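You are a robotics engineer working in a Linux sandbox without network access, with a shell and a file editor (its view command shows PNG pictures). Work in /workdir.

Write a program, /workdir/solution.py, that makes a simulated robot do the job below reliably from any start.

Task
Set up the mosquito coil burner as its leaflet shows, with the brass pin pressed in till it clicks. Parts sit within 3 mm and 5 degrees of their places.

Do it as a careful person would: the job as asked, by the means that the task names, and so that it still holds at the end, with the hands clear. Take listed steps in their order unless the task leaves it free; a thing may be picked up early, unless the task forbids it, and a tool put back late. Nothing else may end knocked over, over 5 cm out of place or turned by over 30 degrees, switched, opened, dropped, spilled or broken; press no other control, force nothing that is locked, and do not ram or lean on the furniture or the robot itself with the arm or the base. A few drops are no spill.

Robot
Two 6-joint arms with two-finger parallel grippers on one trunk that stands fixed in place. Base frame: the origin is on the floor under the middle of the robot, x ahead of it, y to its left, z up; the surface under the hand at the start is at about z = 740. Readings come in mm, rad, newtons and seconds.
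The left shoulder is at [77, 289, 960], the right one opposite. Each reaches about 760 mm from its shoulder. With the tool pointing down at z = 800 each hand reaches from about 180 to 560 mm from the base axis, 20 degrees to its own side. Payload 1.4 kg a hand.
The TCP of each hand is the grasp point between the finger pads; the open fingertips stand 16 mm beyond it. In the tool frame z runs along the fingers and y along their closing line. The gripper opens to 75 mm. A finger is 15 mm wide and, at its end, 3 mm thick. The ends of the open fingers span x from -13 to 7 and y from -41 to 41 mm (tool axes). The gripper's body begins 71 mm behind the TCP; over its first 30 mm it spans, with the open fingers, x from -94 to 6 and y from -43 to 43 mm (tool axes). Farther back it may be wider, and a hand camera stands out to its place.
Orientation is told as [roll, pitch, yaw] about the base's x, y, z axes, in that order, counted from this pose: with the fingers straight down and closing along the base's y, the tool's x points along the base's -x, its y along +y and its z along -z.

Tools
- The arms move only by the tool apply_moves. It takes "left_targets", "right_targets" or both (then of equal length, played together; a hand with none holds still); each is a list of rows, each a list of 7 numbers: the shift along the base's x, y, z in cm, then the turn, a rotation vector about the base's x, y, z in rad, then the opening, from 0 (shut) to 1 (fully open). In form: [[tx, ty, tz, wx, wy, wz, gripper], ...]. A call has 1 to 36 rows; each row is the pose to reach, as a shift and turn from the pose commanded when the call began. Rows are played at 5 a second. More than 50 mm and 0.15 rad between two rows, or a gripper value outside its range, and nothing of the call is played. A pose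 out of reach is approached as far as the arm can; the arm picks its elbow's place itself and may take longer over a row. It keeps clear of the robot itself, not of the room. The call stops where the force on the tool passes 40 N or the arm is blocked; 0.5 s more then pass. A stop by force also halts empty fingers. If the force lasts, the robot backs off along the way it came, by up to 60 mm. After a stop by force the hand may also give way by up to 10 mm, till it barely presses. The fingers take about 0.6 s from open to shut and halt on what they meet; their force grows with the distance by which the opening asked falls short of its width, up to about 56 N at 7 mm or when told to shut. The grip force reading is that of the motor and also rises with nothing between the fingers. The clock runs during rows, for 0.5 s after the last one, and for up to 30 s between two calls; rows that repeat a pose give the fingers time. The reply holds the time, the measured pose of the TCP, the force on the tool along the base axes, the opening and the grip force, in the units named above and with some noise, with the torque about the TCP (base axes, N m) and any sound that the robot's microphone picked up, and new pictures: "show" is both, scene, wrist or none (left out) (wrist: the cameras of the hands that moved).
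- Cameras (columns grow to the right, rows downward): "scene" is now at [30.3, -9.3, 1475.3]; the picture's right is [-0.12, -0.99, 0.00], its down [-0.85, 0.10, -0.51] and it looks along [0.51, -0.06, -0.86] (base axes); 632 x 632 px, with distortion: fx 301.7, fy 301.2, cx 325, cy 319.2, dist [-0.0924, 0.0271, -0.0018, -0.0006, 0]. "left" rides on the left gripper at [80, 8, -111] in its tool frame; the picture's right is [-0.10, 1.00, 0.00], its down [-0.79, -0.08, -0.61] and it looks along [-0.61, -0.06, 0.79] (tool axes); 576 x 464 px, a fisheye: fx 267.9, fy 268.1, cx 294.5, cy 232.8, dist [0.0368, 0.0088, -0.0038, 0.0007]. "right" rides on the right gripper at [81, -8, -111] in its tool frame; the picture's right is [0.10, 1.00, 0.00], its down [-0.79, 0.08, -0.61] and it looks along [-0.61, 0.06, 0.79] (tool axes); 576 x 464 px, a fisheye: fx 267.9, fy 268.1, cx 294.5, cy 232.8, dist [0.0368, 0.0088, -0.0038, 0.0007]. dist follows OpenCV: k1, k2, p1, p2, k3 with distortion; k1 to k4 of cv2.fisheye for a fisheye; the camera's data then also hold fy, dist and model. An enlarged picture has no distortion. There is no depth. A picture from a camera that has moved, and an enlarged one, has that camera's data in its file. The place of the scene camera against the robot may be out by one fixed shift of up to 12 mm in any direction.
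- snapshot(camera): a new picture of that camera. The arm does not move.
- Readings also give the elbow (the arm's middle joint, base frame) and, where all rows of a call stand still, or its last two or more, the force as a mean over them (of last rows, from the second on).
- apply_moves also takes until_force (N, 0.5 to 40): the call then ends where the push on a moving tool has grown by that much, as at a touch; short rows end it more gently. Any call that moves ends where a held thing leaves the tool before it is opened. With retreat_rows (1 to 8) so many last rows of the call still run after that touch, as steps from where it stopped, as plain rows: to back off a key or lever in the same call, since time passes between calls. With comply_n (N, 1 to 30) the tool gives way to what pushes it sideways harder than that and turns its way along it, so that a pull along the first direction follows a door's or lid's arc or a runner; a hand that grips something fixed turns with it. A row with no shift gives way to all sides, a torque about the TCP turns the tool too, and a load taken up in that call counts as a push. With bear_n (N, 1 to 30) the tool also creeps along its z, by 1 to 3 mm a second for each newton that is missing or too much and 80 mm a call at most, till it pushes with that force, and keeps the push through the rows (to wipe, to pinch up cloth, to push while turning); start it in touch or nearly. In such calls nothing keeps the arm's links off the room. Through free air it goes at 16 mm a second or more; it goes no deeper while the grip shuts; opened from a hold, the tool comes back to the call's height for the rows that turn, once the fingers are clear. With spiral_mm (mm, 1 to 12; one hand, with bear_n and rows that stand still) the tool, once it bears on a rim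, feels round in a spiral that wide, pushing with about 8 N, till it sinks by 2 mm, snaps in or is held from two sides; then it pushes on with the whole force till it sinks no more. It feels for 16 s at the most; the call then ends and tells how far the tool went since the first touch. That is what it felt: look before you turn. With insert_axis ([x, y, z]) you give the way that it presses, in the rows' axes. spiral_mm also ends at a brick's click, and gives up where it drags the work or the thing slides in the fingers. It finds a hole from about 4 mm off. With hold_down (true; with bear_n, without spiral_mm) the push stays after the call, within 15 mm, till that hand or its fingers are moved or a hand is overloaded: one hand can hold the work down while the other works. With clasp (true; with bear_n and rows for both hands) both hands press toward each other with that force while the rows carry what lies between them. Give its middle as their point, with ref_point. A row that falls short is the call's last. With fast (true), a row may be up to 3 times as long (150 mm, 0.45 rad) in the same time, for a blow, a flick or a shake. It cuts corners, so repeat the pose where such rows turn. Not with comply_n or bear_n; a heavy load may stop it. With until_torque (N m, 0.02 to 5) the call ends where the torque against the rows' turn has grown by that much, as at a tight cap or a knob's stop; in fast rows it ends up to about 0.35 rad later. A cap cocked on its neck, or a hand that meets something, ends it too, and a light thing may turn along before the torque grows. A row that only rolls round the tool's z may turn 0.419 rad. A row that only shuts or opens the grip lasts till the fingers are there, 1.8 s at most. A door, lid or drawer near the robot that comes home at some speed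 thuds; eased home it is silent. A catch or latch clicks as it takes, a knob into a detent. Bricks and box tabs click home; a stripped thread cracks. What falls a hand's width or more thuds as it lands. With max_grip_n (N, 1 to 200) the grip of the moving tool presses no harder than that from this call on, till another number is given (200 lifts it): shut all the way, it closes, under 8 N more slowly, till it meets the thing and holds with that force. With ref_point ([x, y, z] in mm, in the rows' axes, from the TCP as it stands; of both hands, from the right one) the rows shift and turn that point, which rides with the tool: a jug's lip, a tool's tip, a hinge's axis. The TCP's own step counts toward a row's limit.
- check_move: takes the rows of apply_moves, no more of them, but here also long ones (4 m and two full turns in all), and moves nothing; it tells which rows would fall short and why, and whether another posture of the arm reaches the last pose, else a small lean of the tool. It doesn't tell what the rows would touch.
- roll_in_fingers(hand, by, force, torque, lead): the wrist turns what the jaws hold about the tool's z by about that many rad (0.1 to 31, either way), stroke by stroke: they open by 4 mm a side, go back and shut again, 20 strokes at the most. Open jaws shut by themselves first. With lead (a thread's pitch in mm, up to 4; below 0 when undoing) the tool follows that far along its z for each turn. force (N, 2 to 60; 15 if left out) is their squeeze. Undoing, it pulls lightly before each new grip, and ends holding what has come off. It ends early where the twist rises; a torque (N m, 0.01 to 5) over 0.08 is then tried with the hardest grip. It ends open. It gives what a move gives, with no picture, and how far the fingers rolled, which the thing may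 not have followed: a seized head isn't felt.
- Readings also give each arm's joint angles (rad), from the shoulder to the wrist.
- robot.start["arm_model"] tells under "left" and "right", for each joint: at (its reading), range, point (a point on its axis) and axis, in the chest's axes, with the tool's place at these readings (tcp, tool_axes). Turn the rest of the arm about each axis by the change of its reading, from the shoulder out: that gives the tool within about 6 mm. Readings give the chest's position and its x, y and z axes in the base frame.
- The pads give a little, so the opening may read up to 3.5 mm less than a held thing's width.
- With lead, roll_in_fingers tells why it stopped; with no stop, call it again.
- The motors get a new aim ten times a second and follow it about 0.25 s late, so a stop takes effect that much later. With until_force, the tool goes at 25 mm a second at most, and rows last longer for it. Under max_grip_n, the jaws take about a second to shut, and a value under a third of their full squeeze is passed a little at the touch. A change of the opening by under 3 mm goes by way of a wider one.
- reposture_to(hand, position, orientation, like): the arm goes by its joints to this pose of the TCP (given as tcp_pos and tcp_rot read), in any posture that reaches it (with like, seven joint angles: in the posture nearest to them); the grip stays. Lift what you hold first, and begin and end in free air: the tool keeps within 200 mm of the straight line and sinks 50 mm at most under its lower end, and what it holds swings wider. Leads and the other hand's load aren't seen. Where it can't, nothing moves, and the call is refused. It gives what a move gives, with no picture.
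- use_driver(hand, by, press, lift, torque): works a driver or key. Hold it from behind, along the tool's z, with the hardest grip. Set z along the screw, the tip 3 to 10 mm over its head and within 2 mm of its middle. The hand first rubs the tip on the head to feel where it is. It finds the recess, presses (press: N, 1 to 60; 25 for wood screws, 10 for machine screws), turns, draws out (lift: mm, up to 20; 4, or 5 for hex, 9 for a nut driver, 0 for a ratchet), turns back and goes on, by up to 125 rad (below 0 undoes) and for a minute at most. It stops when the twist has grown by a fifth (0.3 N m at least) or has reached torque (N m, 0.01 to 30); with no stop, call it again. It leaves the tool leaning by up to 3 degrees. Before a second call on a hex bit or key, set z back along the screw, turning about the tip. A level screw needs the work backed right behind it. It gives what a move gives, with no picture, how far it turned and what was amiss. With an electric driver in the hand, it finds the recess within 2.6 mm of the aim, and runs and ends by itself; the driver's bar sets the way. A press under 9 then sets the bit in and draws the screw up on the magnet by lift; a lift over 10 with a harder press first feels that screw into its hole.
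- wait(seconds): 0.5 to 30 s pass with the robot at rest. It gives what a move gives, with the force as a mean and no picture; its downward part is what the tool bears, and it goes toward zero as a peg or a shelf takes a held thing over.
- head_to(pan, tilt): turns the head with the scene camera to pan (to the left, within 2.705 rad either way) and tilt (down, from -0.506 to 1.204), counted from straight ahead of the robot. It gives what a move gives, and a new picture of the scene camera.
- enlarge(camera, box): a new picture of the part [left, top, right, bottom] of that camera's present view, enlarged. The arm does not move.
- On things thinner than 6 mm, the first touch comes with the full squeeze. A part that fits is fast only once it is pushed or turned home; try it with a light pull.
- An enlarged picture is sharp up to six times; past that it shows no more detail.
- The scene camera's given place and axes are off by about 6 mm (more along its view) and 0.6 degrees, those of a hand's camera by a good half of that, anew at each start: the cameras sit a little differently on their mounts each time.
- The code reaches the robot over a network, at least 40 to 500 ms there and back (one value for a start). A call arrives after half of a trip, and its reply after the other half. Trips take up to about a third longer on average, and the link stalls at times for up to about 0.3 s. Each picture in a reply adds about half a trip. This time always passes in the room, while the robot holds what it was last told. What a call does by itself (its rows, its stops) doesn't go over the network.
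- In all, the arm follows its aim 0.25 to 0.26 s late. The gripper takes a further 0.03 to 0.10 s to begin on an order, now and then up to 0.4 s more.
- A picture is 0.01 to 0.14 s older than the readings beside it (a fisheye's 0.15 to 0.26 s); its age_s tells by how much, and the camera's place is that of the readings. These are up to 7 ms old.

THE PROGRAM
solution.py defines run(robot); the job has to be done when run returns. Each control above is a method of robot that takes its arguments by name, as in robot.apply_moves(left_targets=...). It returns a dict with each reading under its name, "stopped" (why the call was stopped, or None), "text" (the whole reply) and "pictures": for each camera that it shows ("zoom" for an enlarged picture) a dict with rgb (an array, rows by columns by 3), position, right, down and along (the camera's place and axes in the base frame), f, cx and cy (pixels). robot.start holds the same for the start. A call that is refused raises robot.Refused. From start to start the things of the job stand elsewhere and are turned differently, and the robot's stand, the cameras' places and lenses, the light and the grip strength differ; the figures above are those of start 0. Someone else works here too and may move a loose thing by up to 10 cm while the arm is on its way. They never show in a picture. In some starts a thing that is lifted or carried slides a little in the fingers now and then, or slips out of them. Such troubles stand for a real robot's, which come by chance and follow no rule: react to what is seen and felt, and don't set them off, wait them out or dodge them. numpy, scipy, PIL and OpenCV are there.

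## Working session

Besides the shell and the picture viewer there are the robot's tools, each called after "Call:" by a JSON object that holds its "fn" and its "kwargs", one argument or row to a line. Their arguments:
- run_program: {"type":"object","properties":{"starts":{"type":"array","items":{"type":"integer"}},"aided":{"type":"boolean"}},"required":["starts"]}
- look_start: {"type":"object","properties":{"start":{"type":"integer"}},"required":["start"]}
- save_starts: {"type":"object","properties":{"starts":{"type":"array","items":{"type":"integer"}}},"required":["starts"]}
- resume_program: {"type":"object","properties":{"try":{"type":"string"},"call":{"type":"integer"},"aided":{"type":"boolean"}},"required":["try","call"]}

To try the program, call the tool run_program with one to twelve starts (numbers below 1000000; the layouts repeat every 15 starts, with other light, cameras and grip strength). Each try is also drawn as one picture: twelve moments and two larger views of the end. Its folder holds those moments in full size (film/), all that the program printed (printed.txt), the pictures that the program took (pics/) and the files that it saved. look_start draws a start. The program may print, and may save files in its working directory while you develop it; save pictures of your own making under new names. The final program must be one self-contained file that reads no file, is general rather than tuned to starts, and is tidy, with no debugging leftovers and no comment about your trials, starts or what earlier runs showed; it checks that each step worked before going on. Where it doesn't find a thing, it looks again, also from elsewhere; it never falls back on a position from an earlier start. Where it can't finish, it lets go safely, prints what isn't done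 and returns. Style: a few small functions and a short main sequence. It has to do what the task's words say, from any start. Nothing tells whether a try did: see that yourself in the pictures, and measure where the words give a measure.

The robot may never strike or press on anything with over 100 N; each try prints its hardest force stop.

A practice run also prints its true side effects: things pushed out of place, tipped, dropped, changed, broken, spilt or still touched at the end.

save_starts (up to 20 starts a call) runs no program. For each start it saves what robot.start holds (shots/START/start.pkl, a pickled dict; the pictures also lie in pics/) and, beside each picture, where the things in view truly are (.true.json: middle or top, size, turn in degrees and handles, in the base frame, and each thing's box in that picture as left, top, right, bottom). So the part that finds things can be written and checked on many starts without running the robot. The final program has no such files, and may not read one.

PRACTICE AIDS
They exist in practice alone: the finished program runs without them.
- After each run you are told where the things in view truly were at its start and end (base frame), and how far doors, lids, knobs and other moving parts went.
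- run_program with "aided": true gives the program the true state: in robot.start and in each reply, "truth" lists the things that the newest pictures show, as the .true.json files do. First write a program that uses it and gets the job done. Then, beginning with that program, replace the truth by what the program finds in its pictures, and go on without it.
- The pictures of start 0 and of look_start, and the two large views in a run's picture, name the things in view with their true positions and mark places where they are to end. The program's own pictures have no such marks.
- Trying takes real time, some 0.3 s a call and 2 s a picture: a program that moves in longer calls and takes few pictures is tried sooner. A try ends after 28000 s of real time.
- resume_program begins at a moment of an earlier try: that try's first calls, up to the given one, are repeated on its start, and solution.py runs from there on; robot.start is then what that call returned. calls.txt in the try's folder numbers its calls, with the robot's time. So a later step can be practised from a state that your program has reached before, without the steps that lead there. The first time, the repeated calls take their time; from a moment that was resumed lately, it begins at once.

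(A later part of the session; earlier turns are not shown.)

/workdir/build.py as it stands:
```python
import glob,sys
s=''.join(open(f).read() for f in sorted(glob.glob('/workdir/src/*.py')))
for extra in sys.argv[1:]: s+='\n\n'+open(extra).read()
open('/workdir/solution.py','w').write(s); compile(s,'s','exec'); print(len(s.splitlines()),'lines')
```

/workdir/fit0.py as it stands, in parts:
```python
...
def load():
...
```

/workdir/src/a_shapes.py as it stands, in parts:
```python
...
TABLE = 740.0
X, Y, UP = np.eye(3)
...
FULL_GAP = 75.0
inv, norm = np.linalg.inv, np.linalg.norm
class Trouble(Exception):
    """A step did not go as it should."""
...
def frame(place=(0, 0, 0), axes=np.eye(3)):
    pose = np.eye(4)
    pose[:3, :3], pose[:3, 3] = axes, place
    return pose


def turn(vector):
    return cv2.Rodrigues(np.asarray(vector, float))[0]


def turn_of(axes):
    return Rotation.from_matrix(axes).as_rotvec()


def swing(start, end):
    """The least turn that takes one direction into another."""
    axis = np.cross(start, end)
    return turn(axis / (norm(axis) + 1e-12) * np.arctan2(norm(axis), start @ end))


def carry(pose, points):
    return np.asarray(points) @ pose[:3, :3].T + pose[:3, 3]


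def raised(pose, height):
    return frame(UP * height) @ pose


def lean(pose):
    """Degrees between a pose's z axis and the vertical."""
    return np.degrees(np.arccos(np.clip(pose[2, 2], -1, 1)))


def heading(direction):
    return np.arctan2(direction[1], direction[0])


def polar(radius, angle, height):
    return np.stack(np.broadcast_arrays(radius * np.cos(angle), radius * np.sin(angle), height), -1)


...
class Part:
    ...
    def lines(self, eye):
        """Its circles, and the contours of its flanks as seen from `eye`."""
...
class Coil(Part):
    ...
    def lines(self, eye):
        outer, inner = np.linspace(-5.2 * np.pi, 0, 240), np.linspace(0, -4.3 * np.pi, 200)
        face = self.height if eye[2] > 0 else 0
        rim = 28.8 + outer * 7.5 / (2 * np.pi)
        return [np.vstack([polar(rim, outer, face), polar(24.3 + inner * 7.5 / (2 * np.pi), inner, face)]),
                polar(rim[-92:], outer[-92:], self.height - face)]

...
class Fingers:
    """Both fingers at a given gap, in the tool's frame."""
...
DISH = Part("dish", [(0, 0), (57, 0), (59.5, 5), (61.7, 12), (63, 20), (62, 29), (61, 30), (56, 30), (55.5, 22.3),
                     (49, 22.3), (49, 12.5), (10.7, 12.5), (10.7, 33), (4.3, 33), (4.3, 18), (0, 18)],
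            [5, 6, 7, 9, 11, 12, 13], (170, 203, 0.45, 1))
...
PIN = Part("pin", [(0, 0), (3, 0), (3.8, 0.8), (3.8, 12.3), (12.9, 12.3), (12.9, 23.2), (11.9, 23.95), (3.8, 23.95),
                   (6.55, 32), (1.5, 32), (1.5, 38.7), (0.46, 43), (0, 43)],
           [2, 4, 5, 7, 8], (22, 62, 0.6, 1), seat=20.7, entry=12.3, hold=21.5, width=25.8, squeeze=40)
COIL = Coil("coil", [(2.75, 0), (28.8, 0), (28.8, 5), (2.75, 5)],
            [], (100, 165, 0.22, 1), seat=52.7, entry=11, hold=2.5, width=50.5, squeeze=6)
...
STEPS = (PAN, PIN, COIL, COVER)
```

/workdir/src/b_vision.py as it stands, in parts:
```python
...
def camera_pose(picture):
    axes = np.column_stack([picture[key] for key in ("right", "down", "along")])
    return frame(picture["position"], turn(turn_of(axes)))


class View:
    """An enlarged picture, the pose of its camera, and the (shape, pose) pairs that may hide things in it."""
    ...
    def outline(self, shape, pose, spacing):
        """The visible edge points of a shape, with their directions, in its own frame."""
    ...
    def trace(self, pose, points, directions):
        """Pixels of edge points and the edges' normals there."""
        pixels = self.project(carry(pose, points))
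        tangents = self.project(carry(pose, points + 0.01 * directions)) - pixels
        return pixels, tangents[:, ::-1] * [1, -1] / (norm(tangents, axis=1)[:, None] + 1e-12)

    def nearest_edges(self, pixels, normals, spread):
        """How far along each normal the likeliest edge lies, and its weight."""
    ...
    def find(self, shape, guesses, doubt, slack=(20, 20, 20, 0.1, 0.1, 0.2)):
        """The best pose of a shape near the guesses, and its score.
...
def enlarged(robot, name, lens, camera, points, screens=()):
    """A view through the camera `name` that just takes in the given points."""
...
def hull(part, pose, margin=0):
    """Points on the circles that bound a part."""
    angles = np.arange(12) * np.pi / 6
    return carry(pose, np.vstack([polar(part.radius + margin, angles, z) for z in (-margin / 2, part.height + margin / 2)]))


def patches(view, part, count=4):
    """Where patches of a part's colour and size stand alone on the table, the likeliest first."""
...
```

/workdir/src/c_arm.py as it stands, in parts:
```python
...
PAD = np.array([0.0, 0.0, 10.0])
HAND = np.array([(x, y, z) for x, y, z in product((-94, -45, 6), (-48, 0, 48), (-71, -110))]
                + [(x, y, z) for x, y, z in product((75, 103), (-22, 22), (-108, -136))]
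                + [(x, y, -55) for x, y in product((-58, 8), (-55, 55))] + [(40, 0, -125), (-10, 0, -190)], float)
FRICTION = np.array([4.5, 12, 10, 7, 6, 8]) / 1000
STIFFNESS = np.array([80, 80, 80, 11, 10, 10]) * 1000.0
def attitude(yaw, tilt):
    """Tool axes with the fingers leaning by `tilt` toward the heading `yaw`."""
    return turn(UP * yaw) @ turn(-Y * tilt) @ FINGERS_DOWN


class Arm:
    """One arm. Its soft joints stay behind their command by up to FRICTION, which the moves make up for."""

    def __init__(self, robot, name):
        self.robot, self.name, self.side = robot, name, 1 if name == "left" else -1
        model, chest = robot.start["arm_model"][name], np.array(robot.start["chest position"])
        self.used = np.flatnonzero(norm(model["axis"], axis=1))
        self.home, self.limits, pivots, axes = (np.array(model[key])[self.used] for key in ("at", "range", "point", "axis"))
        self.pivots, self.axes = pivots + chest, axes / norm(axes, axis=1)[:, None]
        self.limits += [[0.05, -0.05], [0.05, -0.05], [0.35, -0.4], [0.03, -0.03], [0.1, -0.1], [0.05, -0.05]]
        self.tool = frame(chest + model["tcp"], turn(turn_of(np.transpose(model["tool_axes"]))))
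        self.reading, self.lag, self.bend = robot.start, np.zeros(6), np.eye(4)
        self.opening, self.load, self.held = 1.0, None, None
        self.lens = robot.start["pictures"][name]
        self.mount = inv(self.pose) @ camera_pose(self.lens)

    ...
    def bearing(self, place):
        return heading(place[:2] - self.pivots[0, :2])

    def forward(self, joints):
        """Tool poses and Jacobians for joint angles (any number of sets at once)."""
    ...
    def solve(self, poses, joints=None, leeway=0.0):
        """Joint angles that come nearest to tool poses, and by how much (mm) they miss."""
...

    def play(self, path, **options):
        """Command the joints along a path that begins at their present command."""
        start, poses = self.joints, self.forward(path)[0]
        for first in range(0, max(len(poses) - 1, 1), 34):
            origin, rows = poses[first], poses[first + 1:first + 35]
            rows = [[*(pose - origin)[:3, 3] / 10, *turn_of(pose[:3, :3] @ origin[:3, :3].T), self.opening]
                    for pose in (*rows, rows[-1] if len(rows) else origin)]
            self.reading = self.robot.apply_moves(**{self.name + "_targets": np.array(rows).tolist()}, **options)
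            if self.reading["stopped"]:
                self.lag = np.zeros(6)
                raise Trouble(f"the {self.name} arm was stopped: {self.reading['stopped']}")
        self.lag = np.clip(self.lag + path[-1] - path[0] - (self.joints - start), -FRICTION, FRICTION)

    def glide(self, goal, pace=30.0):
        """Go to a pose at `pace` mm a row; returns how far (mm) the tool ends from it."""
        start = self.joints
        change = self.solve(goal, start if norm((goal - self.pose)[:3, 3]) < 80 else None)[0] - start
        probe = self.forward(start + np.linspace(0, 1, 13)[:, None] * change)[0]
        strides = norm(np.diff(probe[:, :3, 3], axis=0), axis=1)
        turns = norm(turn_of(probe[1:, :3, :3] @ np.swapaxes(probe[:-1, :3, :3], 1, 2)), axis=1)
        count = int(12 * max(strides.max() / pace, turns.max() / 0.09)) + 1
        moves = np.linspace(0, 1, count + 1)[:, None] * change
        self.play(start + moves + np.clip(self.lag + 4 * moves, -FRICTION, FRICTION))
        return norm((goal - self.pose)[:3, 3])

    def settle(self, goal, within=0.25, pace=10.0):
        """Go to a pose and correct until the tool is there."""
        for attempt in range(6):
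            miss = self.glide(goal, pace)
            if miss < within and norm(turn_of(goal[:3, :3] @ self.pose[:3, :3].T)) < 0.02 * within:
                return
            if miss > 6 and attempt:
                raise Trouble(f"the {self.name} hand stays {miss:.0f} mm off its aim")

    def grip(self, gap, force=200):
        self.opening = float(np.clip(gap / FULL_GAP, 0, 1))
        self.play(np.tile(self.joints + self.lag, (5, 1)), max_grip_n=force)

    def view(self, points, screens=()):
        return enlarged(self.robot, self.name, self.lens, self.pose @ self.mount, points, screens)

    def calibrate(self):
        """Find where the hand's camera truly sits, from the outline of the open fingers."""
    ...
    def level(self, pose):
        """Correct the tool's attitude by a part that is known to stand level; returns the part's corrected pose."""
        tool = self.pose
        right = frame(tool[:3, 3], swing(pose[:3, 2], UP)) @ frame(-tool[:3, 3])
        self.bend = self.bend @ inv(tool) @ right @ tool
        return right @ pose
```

```bash
cd /workdir; python3 - <<'E'
s=open('src/c_arm.py').read()
s=s.replace("FRICTION = np.array([4.5, 12, 10, 7, 6, 8]) / 1000","DITHER = np.array([5, 15, -12, 9, 8, 7]) / 1000")
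s=s.replace('''"""One arm. Its soft joints stay behind their command by up to FRICTION, which the moves make up for."""''','''"""One arm. Its soft joints stick and sag: fine moves end in a fading dither and learn the sag."""''')
s=s.replace("self.reading, self.lag, self.bend = robot.start, np.zeros(6), np.eye(4)","self.reading, self.sag, self.bend = robot.start, np.zeros(6), np.eye(4)\n        self.command = self.joints")
a=s.index("    def play(");b=s.index("    def view(")
s=s[:a]+'''    def play(self, path, **options):
        """Command the joints along a path."""
        for first in range(0, len(path), 35):
            origin, *poses = self.forward(np.vstack([self.command, path[first:first + 35]]))[0]
            rows = [[*(pose - origin)[:3, 3] / 10, *turn_of(pose[:3, :3] @ origin[:3, :3].T), self.opening]
                    for pose in poses + poses[-1:]]
            self.reading = self.robot.apply_moves(**{self.name + "_targets": np.array(rows).tolist()}, **options)
            self.command = path[first:first + 35][-1]
            if self.reading["stopped"]:
                self.command = self.joints
                raise Trouble(f"the {self.name} arm was stopped: {self.reading['stopped']}")

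    def route(self, goal, pace):
        """Joint commands that lead to a pose at `pace` mm a row."""
        end = self.solve(goal, self.joints if norm((goal - self.pose)[:3, 3]) < 80 else None)[0] + self.sag
        probe = self.forward(np.linspace(self.command, end, 13))[0]
        strides = norm(np.diff(probe[:, :3, 3], axis=0), axis=1)
        turns = norm(turn_of(probe[1:, :3, :3] @ np.swapaxes(probe[:-1, :3, :3], 1, 2)), axis=1)
        return np.linspace(self.command, end, int(12 * max(strides.max() / pace, turns.max() / 0.1)) + 2)[1:]

    def glide(self, goal, pace=25.0):
        self.play(self.route(goal, pace))

    def settle(self, goal, pace=10.0, shake=1.9, learn=0.6):
        """Go to a pose and shake the joints loose there. Only a free hand should `learn` from the miss."""
        path = self.route(goal, pace)
        end = path[-1]
        swings = np.linspace(shake, 0.6, 12) * (-1) ** np.arange(12) * np.r_[0.6, np.ones(11)]
        self.play(np.vstack([path, end + swings[:, None] * DITHER, end]))
        self.sag = np.clip(self.sag + learn * (end - self.sag - self.joints), -0.06, 0.06)

    def grip(self, gap, force=200):
        self.opening = float(np.clip(gap / FULL_GAP, 0, 1))
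        self.play(np.tile(self.command, (4, 1)), max_grip_n=force)

'''+s[b:]
open('src/c_arm.py','w').write(s)
E
cat > src/d_job.py <<'E'


# ---------------------------------------------------------------- planning

FAR, NEAR = (60, 36, 0.145), (8, 7, 0.04)
TILTS = np.radians(np.arange(0, 66, 5))
TURNS = np.radians(np.arange(-72, 73, 12))


def canonical(part, pose):
    """A round part's pose without its meaningless spin."""
    return pose if isinstance(part, Coil) else frame(pose[:3, 3], swing(UP, pose[:3, 2]))


def grasp(part, yaw, tilt):
    """The tool's pose, in the part's frame, when it holds the part."""
    spot = UP * part.hold
    if isinstance(part, Coil):
        spot = spot + polar(1.9, (yaw + np.pi / 2) % np.pi + np.pi, 0)
    return frame(spot, attitude(yaw, tilt)) @ frame(-PAD)


def spins(angles):
    return np.array([frame(axes=turn(UP * angle)) for angle in angles])


def clearance(points, things):
    """The least distance of each set of points from some upright cylinders (x, y, radius, top)."""
    room = np.full(points.shape[:-2], 100.0)
    for x, y, radius, top in things:
        beside = np.hypot(points[..., 0] - x, points[..., 1] - y) - radius
        room = np.minimum(room, np.hypot(np.maximum(beside, 0), np.maximum(points[..., 2] - top, 0)).min(-1))
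    return room


def spread(poses, points):
    """The same points carried by each of several poses."""
    return points @ np.swapaxes(poses[..., :3, :3], -1, -2) + poses[..., None, :3, 3]


def awkwardness(arm, tools, target, gap, things):
    """A cost for working at each tool pose; infinite where it is out of reach or would hit something."""
    joints, miss = arm.solve(np.concatenate([tools, raised(tools, 45)]))
    (joints, _), miss = np.split(joints, 2), miss.reshape(2, -1).max(0)
    body = spread(tools, HAND)
    fingers = spread(tools, np.vstack(Fingers(gap).lines(None)))
    sight = np.linspace((tools @ arm.mount)[:, :3, 3], target, 8)[1:-1].swapaxes(0, 1)
    room = np.minimum(clearance(body, things), body[..., 2].min(-1) - TABLE)
    room = np.minimum(room, clearance(fingers, things) + 8)
    margin = np.minimum(joints - arm.limits[:, 0], arm.limits[:, 1] - joints)
    cost = (np.maximum(30 - room, 0) / 8 + np.maximum(25 - clearance(sight, things), 0) / 10
            + 8 * np.maximum([0.1, 0.1, 0.45, 0.1, 0.2, 0.2] - margin, 0).sum(-1)
            + 0.5 * abs(joints[:, 5]) + 0.5 * abs(joints[:, 4] - np.pi / 2))
    return np.where((miss < 1) & (room > 11) & (fingers[..., 2].min(-1) > TABLE - 3), cost, np.inf)


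# ---------------------------------------------------------------- the job

class Burner(Part):
    """The dish, partly hidden by the parts that are in it."""

    def __init__(self, placed):
        super().__init__(DISH.name, DISH.section, DISH.rings, DISH.colour)
        self.placed = placed

    def contains(self, points):
        inside = super().contains(points)
        for part in self.placed:
            inside |= part.contains(points - UP * part.seat)
        return inside


def resting_poses(part):
    """The ways in which a part may lie, with its middle over the origin."""
    turned = spins(np.arange(24) * np.pi / 12)
    if part is COIL:
        return [list(raised(turned, height)) for height in (36, 0)]
    if part is PIN:
        return [[frame()], list(turned @ frame(UP * part.radius, turn(Y * np.pi / 2)) @ frame(-part.middle))]
    return [[frame()]]


class Job:
    def __init__(self, robot):
        self.robot, self.arms = robot, [Arm(robot, "left"), Arm(robot, "right")]
        self.placed, self.where, self.rest = [], {}, []
        self.burner = Burner(self.placed)

    # ---- looking

    def survey(self, parts):
        """Find parts with the head camera, from other angles too if need be."""
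        missing = list(parts)
        for pan, tilt in ((0, 1.0), (0.35, 0.9), (-0.35, 0.9)):
            lens = self.robot.head_to(pan=pan, tilt=tilt)["pictures"]["scene"]
            corners = [(x, y, TABLE) for x, y in product((200, 800), (-470, 490))]
            overview = enlarged(self.robot, "scene", lens, camera_pose(lens), corners)
            missing = [part for part in missing if not self.spot(part, lens, overview)]
            if not missing:
                return
        raise Trouble("cannot see the " + ", ".join(part.name for part in missing))

    def spot(self, part, lens, overview):
        """Look closely at each patch of the part's colour, and note the one that has its shape."""
        fits = []
        for place, merit in patches(overview, part):
            view = enlarged(self.robot, "scene", lens, overview.camera, hull(part, frame(place - part.middle), 35))
            for poses in resting_poses(part):
                sight = place - view.eye
                foot = view.eye + sight * (TABLE + carry(poses[0], part.middle)[2] - view.eye[2]) / sight[2]
                guesses = [frame((*foot[:2], TABLE)) @ pose for pose in poses]
                pose, score = view.find(part, guesses, (20, 18 * (part is not PIN), 0), (20, 20, 3, 0.03, 0.03, 0.3))
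                guess = max(guesses, key=lambda g: np.trace(g[:3, :3].T @ pose[:3, :3]))
                middle = carry(pose, part.middle) - view.eye
                middle *= (carry(guess, part.middle)[2] - view.eye[2]) / middle[2]
                fits.append((score, merit, frame(view.eye + middle - carry(guess, part.middle)) @ guess))
            if max(fit[0] for fit in fits) > 0.7:
                break
        score, _, pose = max(fits, key=lambda fit: fit[0] + 0.3 * fit[1], default=(0, 0, None))
        if score > 0.5:
            self.where[part] = canonical(part, pose)
            if part is COIL and pose[2, 3] > TABLE + 20:
                self.rest = [(*carry(pose, X * x)[:2], r, TABLE + z) for x, r, z in ((0, 10, 43), (0, 45, 18), (70, 50, 18))]
        return score > 0.5

    def look(self, arm, part, doubt, screens=()):
        """Measure a part on the table with the hand's camera."""
        screens = [(Fingers(arm.gap), arm.pose), *screens] + [(arm.load, arm.pose @ arm.held)] * bool(arm.load)
        for doubt in (doubt, (30, 20, 0.11)):
            view = arm.view(hull(part, self.where[part], doubt[0] * 0.7), screens)
            pose, score = view.find(part, [self.where[part]], doubt)
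            if score > 0.6:
                self.where[part] = canonical(part, arm.level(pose) if lean(pose) < 11 else pose)
                return self.where[part]
        raise Trouble(f"the {part.name} is not where it was")

    def look_at_load(self, arm, screens=()):
        """Measure how the part lies in the fingers."""
        part, guess = arm.load, arm.pose @ arm.held
        for doubt in ((4, 3, 0), (15, 12, 0.25)):
            view = arm.view(hull(part, guess, doubt[0] + 2), [(Fingers(arm.gap), arm.pose), *screens])
            pose, score = view.find(part, [guess], doubt)
            if score > 0.58:
                arm.held = inv(arm.pose) @ frame(pose[:3, 3], swing(guess[:3, 2], pose[:3, 2]) @ guess[:3, :3])
                return
        raise Trouble(f"the {part.name} has shifted in the fingers")

    # ---- choosing

    def things(self, *skip):
        """Upright cylinders round everything on the table but the given parts."""
        tops = {part: hull(part, pose)[:, 2].max() for part, pose in self.where.items()}
        tops[self.burner] += max([0] + [part.seat + part.height - DISH.height for part in self.placed])
        return self.rest + [(*carry(pose, part.middle)[:2], part.size if lean(pose) > 20 else part.radius, tops[part])
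                            for part, pose in self.where.items() if part not in skip and part not in self.placed]

    def best_spin(self, arm, part, held, place, things):
        """The cost and the pose of the best way round to set a held part down at a place."""
        tool = inv(held)
        poses = frame(place) @ spins(np.arange(30) * np.pi / 15 + arm.bearing(place) - heading(tool[:3, 1]) + np.pi / 2)
        costs = awkwardness(arm, poses @ tool, place + part.middle, part.width + 12, things)
        return costs.min(), poses[costs.argmin()]

    def seat(self, part):
        return carry(self.where[self.burner], UP * part.seat)

    def plan(self, part):
        """The arm and the grasp that serve best both to take the part and to fit it."""
        pose, options = self.where[part], []
        for arm, tilt in product(self.arms, TILTS):
            yaws = arm.bearing(pose[:3, 3]) - heading(pose[:3, 0]) + TURNS
            grasps = np.array([grasp(part, yaw, tilt) for yaw in yaws])
            things = self.things(part)
            costs = awkwardness(arm, pose @ grasps, carry(pose, part.middle), part.width + 24,
                                things[len(self.rest) * (part is COIL):])
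            if part is COIL:
                costs[abs(np.cos(yaws)) < 0.6] = np.inf
            if np.isfinite(costs.min()):
                best = grasps[costs.argmin()]
                fitting = self.best_spin(arm, part, inv(best), self.seat(part), self.things(part, self.burner))[0]
                options.append((costs.min() + fitting + 2 * abs(tilt - 0.2), arm, best))
        cost, arm, best = min(options, key=lambda option: option[0], default=(np.inf, None, None))
        if not np.isfinite(cost):
            raise Trouble(f"no way to reach the {part.name}")
        return arm, best

    # ---- moving

    def travel(self, arm, goal):
        """Go to a pose at the lowest height that passes safely over everything."""
        points = np.vstack([HAND, *Fingers(arm.gap).lines(None)] + [hull(arm.load, arm.held)] * 0 if not arm.load else
                           [HAND, *Fingers(arm.gap).lines(None), hull(arm.load, arm.held)])
        things = [(x, y, radius + 20, top) for x, y, radius, top in self.things(arm.load)]
        for height in np.arange(min(arm.pose[2, 3], goal[2, 3]), TABLE + 260, 12):
            ends = np.array([raised(pose, max(height - pose[2, 3], 0)) for pose in (arm.pose, goal)])
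            swept = spread(arm.forward(np.linspace(*arm.solve(ends)[0], 20))[0], points)
            if min(clearance(swept, things).min(), swept[..., 2].min() - TABLE) > 24:
                break
        for pose in (*ends, goal):
            if norm(pose - arm.pose) > 6 or norm((pose - arm.pose)[:3, :3]) > 0.1:
                arm.glide(pose, 22 if arm.load else 35)

    def park(self, arm):
        self.travel(arm, frame((200, 480 * arm.side, 960), attitude(0.7 * arm.side, 0)))

    def pick(self, part):
        """Take a part from the table; returns the arm that holds it."""
        arm, hold = self.plan(part)
        arm.opening = min(1, (part.width + 26) / FULL_GAP)
        self.travel(arm, raised(self.where[part] @ hold, 65))
        self.look(arm, part, FAR)
        for height in (35, 12):
            arm.settle(raised(self.where[part] @ hold, height))
            self.look(arm, part, (12, 9, 0.04))
        for _ in range(5):
            arm.settle(self.where[part] @ hold, shake=1.6)
            miss = (self.look(arm, part, NEAR) @ hold - arm.pose)[:3, 3]
            if norm(miss) < 1.2:
                break
        if norm(miss) > 3:
            raise Trouble(f"cannot get the fingers round the {part.name}")
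        arm.load, arm.held = part, inv(arm.pose) @ self.where[part]
        arm.grip(0, part.squeeze)
        if abs(arm.gap - part.width + 1) > 5:
            raise Trouble(f"the fingers missed the {part.name}")
        arm.settle(raised(arm.pose, 14), pace=3, shake=1.2)
        self.look_at_load(arm)
        return arm

    def aim(self, arm, spin, height):
        """The tool pose that holds the load `height` above its seat."""
        return frame(self.seat(arm.load) + UP * height, spin[:3, :3]) @ inv(arm.held)

    def sight(self, arm, doubt=NEAR):
        """Measure dish and load; returns how the load stands off its seat."""
        self.look_at_load(arm, [(self.burner, self.where[self.burner])] * (doubt is NEAR))
        self.look(arm, self.burner, doubt)
        return (arm.pose @ arm.held)[:3, 3] - self.seat(arm.load)

    def insert(self, arm, part):
        """Bring the held part over the dish and lower it to its seat."""
        cost, spin = self.best_spin(arm, part, arm.held, self.seat(part), self.things(part, self.burner))
        if not np.isfinite(cost):
            raise Trouble("the dish is out of reach")
        safe = max([part.entry + 35] + [p.seat + p.height + 22 - part.seat for p in self.placed])
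        self.travel(arm, self.aim(arm, spin, safe))
        self.sight(arm, FAR)
        arm.settle(self.aim(arm, spin, safe - 10))
        self.sight(arm)
        for _ in range(4):
            for _ in range(6):
                arm.settle(self.aim(arm, spin, part.entry + 4), shake=1.7)
                off = self.sight(arm)
                if norm(off[:2]) < 0.7 and abs(off[2] - part.entry - 4) < 1.5:
                    break
            arm.settle(self.aim(arm, spin, part.entry - 5), pace=1.5, shake=1.3, learn=0)
            if self.sight(arm)[2] < part.entry - 2.5:
                break
        else:
            raise Trouble(f"the {part.name} does not go in")
        arm.settle(self.aim(arm, spin, 0), pace=2, shake=1.2, learn=0)
        return self.sight(arm)

    def release(self, arm):
        part, self.where[arm.load] = arm.load, canonical(arm.load, arm.pose @ arm.held)
        arm.load = None
        arm.grip(part.width + 18)
        arm.glide(raised(arm.pose, 30), 6)

    def check(self, arm, part):
        """See that a part sits on its seat."""
        dish = self.look(arm, self.burner, NEAR, [(part, self.where[part])])
        view = arm.view(hull(part, self.where[part], 8), [(Fingers(arm.gap), arm.pose), (self.burner, dish)])
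        pose, score = view.find(part, [self.where[part]], NEAR)
        off = pose[:3, 3] - self.seat(part)
        if score < 0.5 or norm(off[:2]) > 2.6 or abs(off[2]) > 1.6 or lean(pose) > 4:
            raise Trouble(f"the {part.name} is not on its seat")

    def fit(self, part):
        self.survey([self.burner] + [p for p in STEPS if p not in self.placed])
        arm = self.pick(part)
        self.insert(arm, part)
        self.release(arm)
        self.check(arm, part)
        self.placed.append(part)
        self.park(arm)


def run(robot):
    job = Job(robot)
    for arm in job.arms:
        arm.calibrate()
        arm.glide(frame((200, 480 * arm.side, 960), attitude(0.7 * arm.side, 0)), 35)
    for part in STEPS:
        job.fit(part)
E
cat > x_dbg.py <<'E'
# ---- development instrumentation
import time as _time
from PIL import Image as _Image
np.set_printoptions(precision=2,suppress=True,linewidth=190)
_IMS=[];_S={'n':0,'calls':0}
def _overlay(v,shape,pose,text):
    im=np.clip(v.image,0,255).astype(np.uint8); im=(255*(im/255.)**.75).astype(np.uint8)
    P,D=v.outline(shape,pose,shape.size/25)
    if len(P):
        uv,n=v.trace(pose,P,D); d,w=v.nearest_edges(uv,n,1.5)
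        for u,g in zip(uv,w>.3): cv2.circle(im,tuple((u*16).round().astype(int)),14,(255,0,255) if g else (255,255,0),-1,cv2.LINE_AA,4)
    im=cv2.resize(im,(576,576))
    cv2.putText(im,text,(4,20),0,.7,(0,0,0),4);cv2.putText(im,text,(4,20),0,.7,(255,255,255),2)
    return im
_find=View.find
def _f(self,shape,guesses,doubt,*a,**k):
    t=_time.time();pose,score=_find(self,shape,guesses,doubt,*a,**k); n=_S['n']=_S['n']+1
    name=getattr(shape,'name','fingers')
    print(f'      #{n} {name} {score:.2f} at {pose[:3,3].round(1)} lean {lean(pose):.1f} moved {(pose-guesses[0])[:3,3].round(1)} {_time.time()-t:.1f}s')
    _Image.fromarray(_overlay(self,shape,pose,f'{n} {name} {score:.2f}')).save(f'v{n:03d}.jpg',quality=88)
    return pose,score
View.find=_f
def _wrap(cls,name,after=None):
    f=getattr(cls,name)
    def g(self,*a,**k):
        if after is None: print(f'{name}',[x.name for x in a if hasattr(x,'name')])
        r=f(self,*a,**k)
        if after: after(self,r,*a,**k)
        return r
    setattr(cls,name,g)
for _n in ('survey','pick','insert','release','check','park','press','recover','set_down'):
    if hasattr(Job,_n): _wrap(Job,_n)
def _rep(A): r=A.reading; return f"F {np.array(r[A.name+'_wrist_force'])} gap {A.gap} t {r['time']}"+''.join(' '+l for l in r['text'].split('\n') if 'sound' in l or 'click' in l or 'thud' in l)
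_wrap(Arm,'settle',lambda A,r,goal,**k:print(f"    settle {goal[:3,3].round(1)} miss {(A.pose-goal)[:3,3].round(1)} {_rep(A)}"))
_wrap(Arm,'glide',lambda A,r,goal,*a,**k:print(f"    glide {goal[:3,3].round(1)} miss {(A.pose-goal)[:3,3].round(1)} {_rep(A)}"))
_wrap(Arm,'grip',lambda A,r,*a,**k:print(f"    grip {a} force {A.reading[A.name+'_grasp_force']} {_rep(A)}"))
_wrap(Job,'sight',lambda J,r,A,*a:print(f"  OFF {r} lean {lean(A.pose@A.held):.1f} held {carry(A.held,UP*A.load.hold)} bend {np.degrees(turn_of(A.bend[:3,:3])).round(1)}"))
_wrap(Job,'plan',lambda J,r,p:print(f"  plan {r[0].name} tilt {np.degrees(np.arcsin(-(J.where[p]@r[1])[2,0])):.0f} q {r[0].solve(J.where[p]@r[1])[0]}"))
_run=run
def run(robot):
    import traceback,sys
    try: _run(robot)
    except Exception: traceback.print_exc(file=sys.stdout)
E
python3 build.py x_dbg.py
```

```text
816 lines
```

Call:
{"fn": "run_program", "kwargs": {
  "starts": [0]
}}

```text
start 0: the program ran to its end; ended at 13 s after 12 calls; force stops 0; side effects: none; picture: runs/013_start0/film.png
truly, at the start (base frame, mm): burner dish middle [513.0, -100.0, 756.0], turned 62.0 degrees; ash pan middle [363.0, 117.0, 750.0], turned 34.0 degrees; mosquito coil middle [512.0, -266.0, 778.0], turned -83.0 degrees; burner cover middle [610.0, 128.0, 780.0], turned -76.0 degrees; coil pin middle [311.0, -145.0, 761.0], turned -12.0 degrees; coil rest middle [477.0, -270.0, 761.0], turned -83.0 degrees; new drag disc middle [470.0, -530.0, 744.0], turned -90.0 degrees
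truly, at the end (base frame, mm): burner dish middle [513.0, -100.0, 756.0], turned 62.0 degrees; ash pan middle [363.0, 117.0, 750.0], turned 34.0 degrees; mosquito coil middle [512.0, -266.0, 778.0], turned -83.0 degrees; burner cover middle [610.0, 128.0, 780.0], turned -76.0 degrees; coil pin middle [311.0, -145.0, 761.0], turned -12.0 degrees; new drag disc middle [470.0, -530.0, 744.0], turned -90.0 degrees; coil rest middle [477.0, -270.0, 761.0], turned -83.0 degrees
      #1 fingers 0.98 at [316.8  96.2 965.5] lean 179.6 moved [-4.6  0.3  3.8] 0.0s
    glide [200. 480. 960.] miss [ 0.7  0.5 -0.4] F [0.6 0.5 0.9] gap 75.0 t 4.2
      #2 fingers 0.97 at [ 347.6 -186.6  954.6] lean 179.3 moved [ 1.   0.7 -7.3] 0.0s
    glide [ 200. -480.  960.] miss [-0.5  1.  -0.3] F [1.  0.1 0.2] gap 75.0 t 7.9
survey []
      #3 dish 0.66 at [ 519.3 -107.5  757.5] lean 1.6 moved [-16.5  15.4  17.5] 0.1s
      #4 dish 0.41 at [824.  -23.7 751.5] lean 1.5 moved [-0.   2.5 11.5] 0.1s
      #5 ash pan 0.83 at [371.9 110.5 761.1] lean 0.4 moved [-5.8  2.8 21.1] 0.1s
      #6 pin 0.89 at [ 322.1 -152.6  747.6] lean 0.9 moved [-2.1  1.5  7.6] 0.1s
      #7 pin 0.56 at [ 311.2 -143.1  757.9] lean 96.4 moved [ 5.  12.9  5. ] 0.2s
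      #8 coil 0.93 at [ 522.5 -276.5  788.1] lean 1.0 moved [-7.8  0.9 12.1] 0.2s
      #9 coil 0.85 at [ 545.3 -289.3  756.2] lean 1.6 moved [-10.5   2.4  16.2] 0.2s
      #10 cover 0.84 at [623.3 119.7 755.7] lean 0.5 moved [ 0.5  0.8 15.7] 0.0s
pick ['ash pan']
  plan right tilt 15 q [ 0.91  1.13  0.95  0.8   1.57 -0.  ]
Traceback (most recent call last):
  File "solution.py", line 815, in run
    try: _run(robot)
         ~~~~^^^^^^^
  File "solution.py", line 771, in run
    job.fit(part)
    ~~~~~~~^^^^^^
  File "solution.py", line 757, in fit
    arm = self.pick(part)
  File "solution.py", line 800, in g
    r=f(self,*a,**k)
  File "solution.py", line 686, in pick
    self.travel(arm, raised(self.where[part] @ hold, 65))
    ~~~~~~~~~~~^^^^^^^^^^^^^^^^^^^^^^^^^^^^^^^^^^^^^^^^^^
  File "solution.py", line 667, in travel
    points = np.vstack([HAND, *Fingers(arm.gap).lines(None)] + [hull(arm.load, arm.held)] * 0 if not arm.load else
                                                                ~~~~^^^^^^^^^^^^^^^^^^^^
  File "solution.py", line 320, in hull
    return carry(pose, np.vstack([polar(part.radius + margin, angles, z) for z in (-margin / 2, part.height + margin / 2)]))
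                                                                                                ^^^^^^^^^^^
AttributeError: 'NoneType' object has no attribute 'height'
```

```bash
cd /workdir; python3 - <<'E'
s=open('src/d_job.py').read()
a=s.index("        points = np.vstack([HAND, *Fingers(arm.gap)");b=s.index("        things = [(x, y, radius + 20")
s=s[:a]+"        points = np.vstack([HAND, *Fingers(arm.gap).lines(None), hull(arm.load, arm.held) if arm.load else PAD])\n"+s[b:]
s=s.replace('''        return [list(raised(turned, height)) for height in (36, 0)]
''','''        return [list(turned)]
''')
a=s.index("    def spot(");b=s.index("    def look(")
s=s[:a]+'''    def spot(self, part, lens, overview):
        """Look closely at each patch of the part's colour, and note the one that has its shape."""
        fits, camera = [], raised(overview.camera, self.head_error)
        for place, merit in patches(overview, part):
            place = place + UP * self.head_error
            view = enlarged(self.robot, "scene", lens, camera, hull(part, frame(place - part.middle), 35))
            for poses in resting_poses(part):
                guesses = [frame(place - carry(pose, part.middle)) @ pose for pose in poses]
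                pose, score = view.find(part, guesses, (20, 45 * (part is not PIN), 0), (20, 20, 20, 0.02, 0.02, 0.3))
                fits.append((score, merit, pose, max(poses, key=lambda p: np.trace(p[:3, :3].T @ pose[:3, :3]))))
            if max(fit[0] for fit in fits) > 0.64:
                break
        score, _, pose, resting = max(fits, key=lambda fit: fit[0] + 0.3 * fit[1], default=(0, 0, None, None))
        if score < 0.5:
            return False
        middle, height = carry(pose, part.middle), TABLE + carry(resting, part.middle)[2]
        if part is self.burner:
            self.head_error += height - middle[2]
            middle[2] = height
        elif part is PIN or middle[2] < height + 18:
            middle += (middle - view.eye) * (height - middle[2]) / (middle - view.eye)[2]
        self.where[part] = frame(middle - carry(resting, part.middle)) @ resting
        self.where[part] = canonical(part, self.where[part])
        if part is COIL and not self.rest:
            self.rest = [(*carry(pose, X * x)[:2], r, TABLE + z) for x, r, z in ((0, 10, 43), (0, 45, 18), (70, 50, 18))]
        return True

'''+s[b:]
s=s.replace("self.placed, self.where, self.rest = [], {}, []","self.placed, self.where, self.rest, self.head_error = [], {}, [], 0.0")
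open('src/d_job.py','w').write(s)
E
python3 build.py x_dbg.py
```

```text
819 lines
```

Call:
{"fn": "run_program", "kwargs": {
  "starts": [0]
}}

```text
start 0: the program ran to its end; ended at 21 s after 13 calls; force stops 0; side effects: none; picture: runs/014_start0/film.png
truly, at the start (base frame, mm): burner dish middle [513.0, -100.0, 756.0], turned 62.0 degrees; ash pan middle [363.0, 117.0, 750.0], turned 34.0 degrees; mosquito coil middle [512.0, -266.0, 778.0], turned -83.0 degrees; burner cover middle [610.0, 128.0, 780.0], turned -76.0 degrees; coil pin middle [311.0, -145.0, 761.0], turned -12.0 degrees; coil rest middle [477.0, -270.0, 761.0], turned -83.0 degrees; new drag disc middle [470.0, -530.0, 744.0], turned -90.0 degrees
truly, at the end (base frame, mm): burner dish middle [513.0, -100.0, 756.0], turned 62.0 degrees; ash pan middle [363.0, 117.0, 750.0], turned 34.0 degrees; mosquito coil middle [512.0, -266.0, 778.0], turned -83.0 degrees; burner cover middle [610.0, 128.0, 780.0], turned -76.0 degrees; coil pin middle [311.0, -145.0, 761.0], turned -12.0 degrees; coil rest middle [477.0, -270.0, 761.0], turned -83.0 degrees
      #1 fingers 0.98 at [316.8  96.2 965.5] lean 179.6 moved [-4.6  0.3  3.8] 0.1s
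    glide [200. 480. 960.] miss [ 0.7  0.5 -0.4] F [0.6 0.5 0.9] gap 75.0 t 4.2
      #2 fingers 0.97 at [ 347.6 -186.6  954.6] lean 179.3 moved [ 1.   0.7 -7.3] 0.0s
    glide [ 200. -480.  960.] miss [-0.5  1.  -0.3] F [1.  0.1 0.2] gap 75.0 t 7.9
survey []
      #3 dish 0.86 at [ 514.8 -106.3  768.9] lean 0.7 moved [-17.2  15.7  23.4] 0.4s
      #4 ash pan 0.84 at [371.8 110.5 732.3] lean 0.4 moved [-0.2  4.5  9.2] 0.4s
      #5 pin 0.89 at [ 321.1 -152.1  721. ] lean 0.8 moved [-2.9  1.9  9.4] 0.1s
      #6 pin 0.54 at [ 347.4 -172.9  707.6] lean 92.7 moved [ 44.9 -18.9 -25.4] 0.2s
      #7 coil 0.94 at [ 517.9 -273.9  765.5] lean 0.4 moved [-24.1  10.1  35. ] 0.4s
      #8 cover 0.84 at [622.9 119.6 727.2] lean 0.5 moved [-15.1  -2.4  34.2] 0.3s
pick ['ash pan']
  plan right tilt 15 q [ 0.93  1.07  1.07  0.74  1.57 -0.  ]
    glide [366.5 107.2 828.2] miss [-3.4 -3.3  4.3] F [-1.4 -2.2 -0.1] gap 58.0 t 19.8
    glide [366.5 107.2 828.2] miss [-3.4 -3.3  4.4] F [-2.  -1.1 -0.9] gap 58.0 t 20.9
Traceback (most recent call last):
  File "solution.py", line 818, in run
    try: _run(robot)
         ~~~~^^^^^^^
  File "solution.py", line 774, in run
    job.fit(part)
    ~~~~~~~^^^^^^
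  File "solution.py", line 760, in fit
    arm = self.pick(part)
  File "solution.py", line 803, in g
    r=f(self,*a,**k)
  File "solution.py", line 690, in pick
    self.look(arm, part, FAR)
    ~~~~~~~~~^^^^^^^^^^^^^^^^
  File "solution.py", line 608, in look
    screens = [(Fingers(arm.gap), arm.pose), *screens] + [(arm.load, arm.pose @ arm.held)] * bool(arm.load)
                                                                     ~~~~~~~~~^~~~~~~~~~
ValueError: matmul: Input operand 1 does not have enough dimensions (has 0, gufunc core with signature (n?,k),(k,m?)->(n?,m?) requires 1)
```

```bash
cd /workdir; python3 - <<'E'
s=open('src/d_job.py').read()
s=s.replace("screens = [(Fingers(arm.gap), arm.pose), *screens] + [(arm.load, arm.pose @ arm.held)] * bool(arm.load)","screens = [(Fingers(arm.gap), arm.pose), *screens] + ([(arm.load, arm.pose @ arm.held)] if arm.load else [])")
s=s.replace('''        for pose in (*ends, goal):
            if norm(pose - arm.pose) > 6 or norm((pose - arm.pose)[:3, :3]) > 0.1:
''','''        for last, pose in zip((arm.pose, *ends), (*ends, goal)):
            if norm(pose - last) > 0.1:
''')
open('src/d_job.py','w').write(s)
s=open('x_dbg.py').read()
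s=s.replace("    return pose,score\nView.find","    if _KEEP:\n        import pickle; pickle.dump(dict(name=name,rgb=np.clip(self.image,0,255).round().astype(np.uint8),f=self.focal,c=self.centre,camera=self.camera,pose=pose,guess=guesses[0],doubt=doubt,score=score,screens=[(getattr(s,'name',None) or s.gap,p) for s,p in self.screens],placed=[p.name for p in getattr(shape,'placed',[])]),open(f'v{n:03d}.pkl','wb'))\n    return pose,score\nView.find")
s=s.replace("_IMS=[];","_KEEP=True;")
open('x_dbg.py','w').write(s)
E
python3 build.py x_dbg.py; df -h /workdir | tail -1
```

```text
821 lines
/dev/vda        252G  2.3G   79G   3% /
```

Call:
{"fn": "run_program", "kwargs": {
  "starts": [0]
}}

```text
start 0: the program ran to its end; ended at 28 s after 16 calls; force stops 0; side effects: none; picture: runs/015_start0/film.png
truly, at the start (base frame, mm): burner dish middle [513.0, -100.0, 756.0], turned 62.0 degrees; ash pan middle [363.0, 117.0, 750.0], turned 34.0 degrees; mosquito coil middle [512.0, -266.0, 778.0], turned -83.0 degrees; burner cover middle [610.0, 128.0, 780.0], turned -76.0 degrees; coil pin middle [311.0, -145.0, 761.0], turned -12.0 degrees; coil rest middle [477.0, -270.0, 761.0], turned -83.0 degrees; new drag disc middle [470.0, -530.0, 744.0], turned -90.0 degrees
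truly, at the end (base frame, mm): burner dish middle [513.0, -100.0, 756.0], turned 62.0 degrees; ash pan middle [451.0, 97.0, 750.0], turned 46.0 degrees; mosquito coil middle [512.0, -266.0, 778.0], turned -83.0 degrees; burner cover middle [610.0, 128.0, 780.0], turned -76.0 degrees; coil pin middle [311.0, -145.0, 761.0], turned -12.0 degrees; coil rest middle [477.0, -270.0, 761.0], turned -83.0 degrees
      #1 fingers 0.98 at [316.8  96.2 965.5] lean 179.6 moved [-4.6  0.3  3.8] 0.1s
    glide [200. 480. 960.] miss [ 0.8  0.8 -0.1] F [0.4 0.4 0.9] gap 75.0 t 4.2
      #2 fingers 0.97 at [ 347.6 -186.6  954.6] lean 179.3 moved [ 1.   0.7 -7.3] 0.1s
    glide [ 200. -480.  960.] miss [-0.4  0.6  0.2] F [ 1.4 -0.5  0.4] gap 75.0 t 7.9
survey []
      #3 dish 0.86 at [ 514.3 -106.4  769.5] lean 0.7 moved [-17.7  15.6  24. ] 0.2s
      #4 ash pan 0.84 at [371.9 110.5 731.4] lean 0.5 moved [-0.1  4.5  8.9] 0.2s
      #5 pin 0.87 at [ 321.2 -152.2  720.4] lean 0.9 moved [-2.8  1.8  9.4] 0.1s
      #6 pin 0.53 at [ 349.1 -173.   703.7] lean 92.0 moved [ 46.6 -19.  -28.8] 0.2s
      #7 coil 0.93 at [ 517.6 -273.8  765.4] lean 0.4 moved [-24.4  10.2  35.4] 0.4s
      #8 cover 0.83 at [622.8 119.6 726.6] lean 0.6 moved [-15.2  -4.4  34.1] 0.2s
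pick ['ash pan']
  plan right tilt 15 q [ 0.93  1.07  1.07  0.74  1.57 -0.  ]
    glide [366.1 107.1 828.2] miss [-3.  -2.9  5.1] F [-3.1 -2.9  0.1] gap 58.0 t 19.6
      #9 ash pan 0.78 at [364.  127.2 744.5] lean 2.2 moved [-3.7 18.1  4.5] 2.6s
    settle [359.2 124.  802.4] miss [0.1 0.6 1. ] F [ 0.3 -0.6 -0.2] gap 58.0 t 26.9
      #10 ash pan 0.12 at [351.  117.5 741.3] lean 4.5 moved [-9.8 -8.6 -3. ] 0.2s
      #11 ash pan 0.12 at [349.1 137.6 775. ] lean 3.2 moved [-11.7  11.5  30.7] 0.9s
Traceback (most recent call last):
  File "solution.py", line 820, in run
    try: _run(robot)
         ~~~~^^^^^^^
  File "solution.py", line 774, in run
    job.fit(part)
    ~~~~~~~^^^^^^
  File "solution.py", line 760, in fit
    arm = self.pick(part)
  File "solution.py", line 805, in g
    r=f(self,*a,**k)
  File "solution.py", line 693, in pick
    self.look(arm, part, (12, 9, 0.04))
    ~~~~~~~~~^^^^^^^^^^^^^^^^^^^^^^^^^^
  File "solution.py", line 615, in look
    raise Trouble(f"the {part.name} is not where it was")
<run_path>.Trouble: the ash pan is not where it was
```

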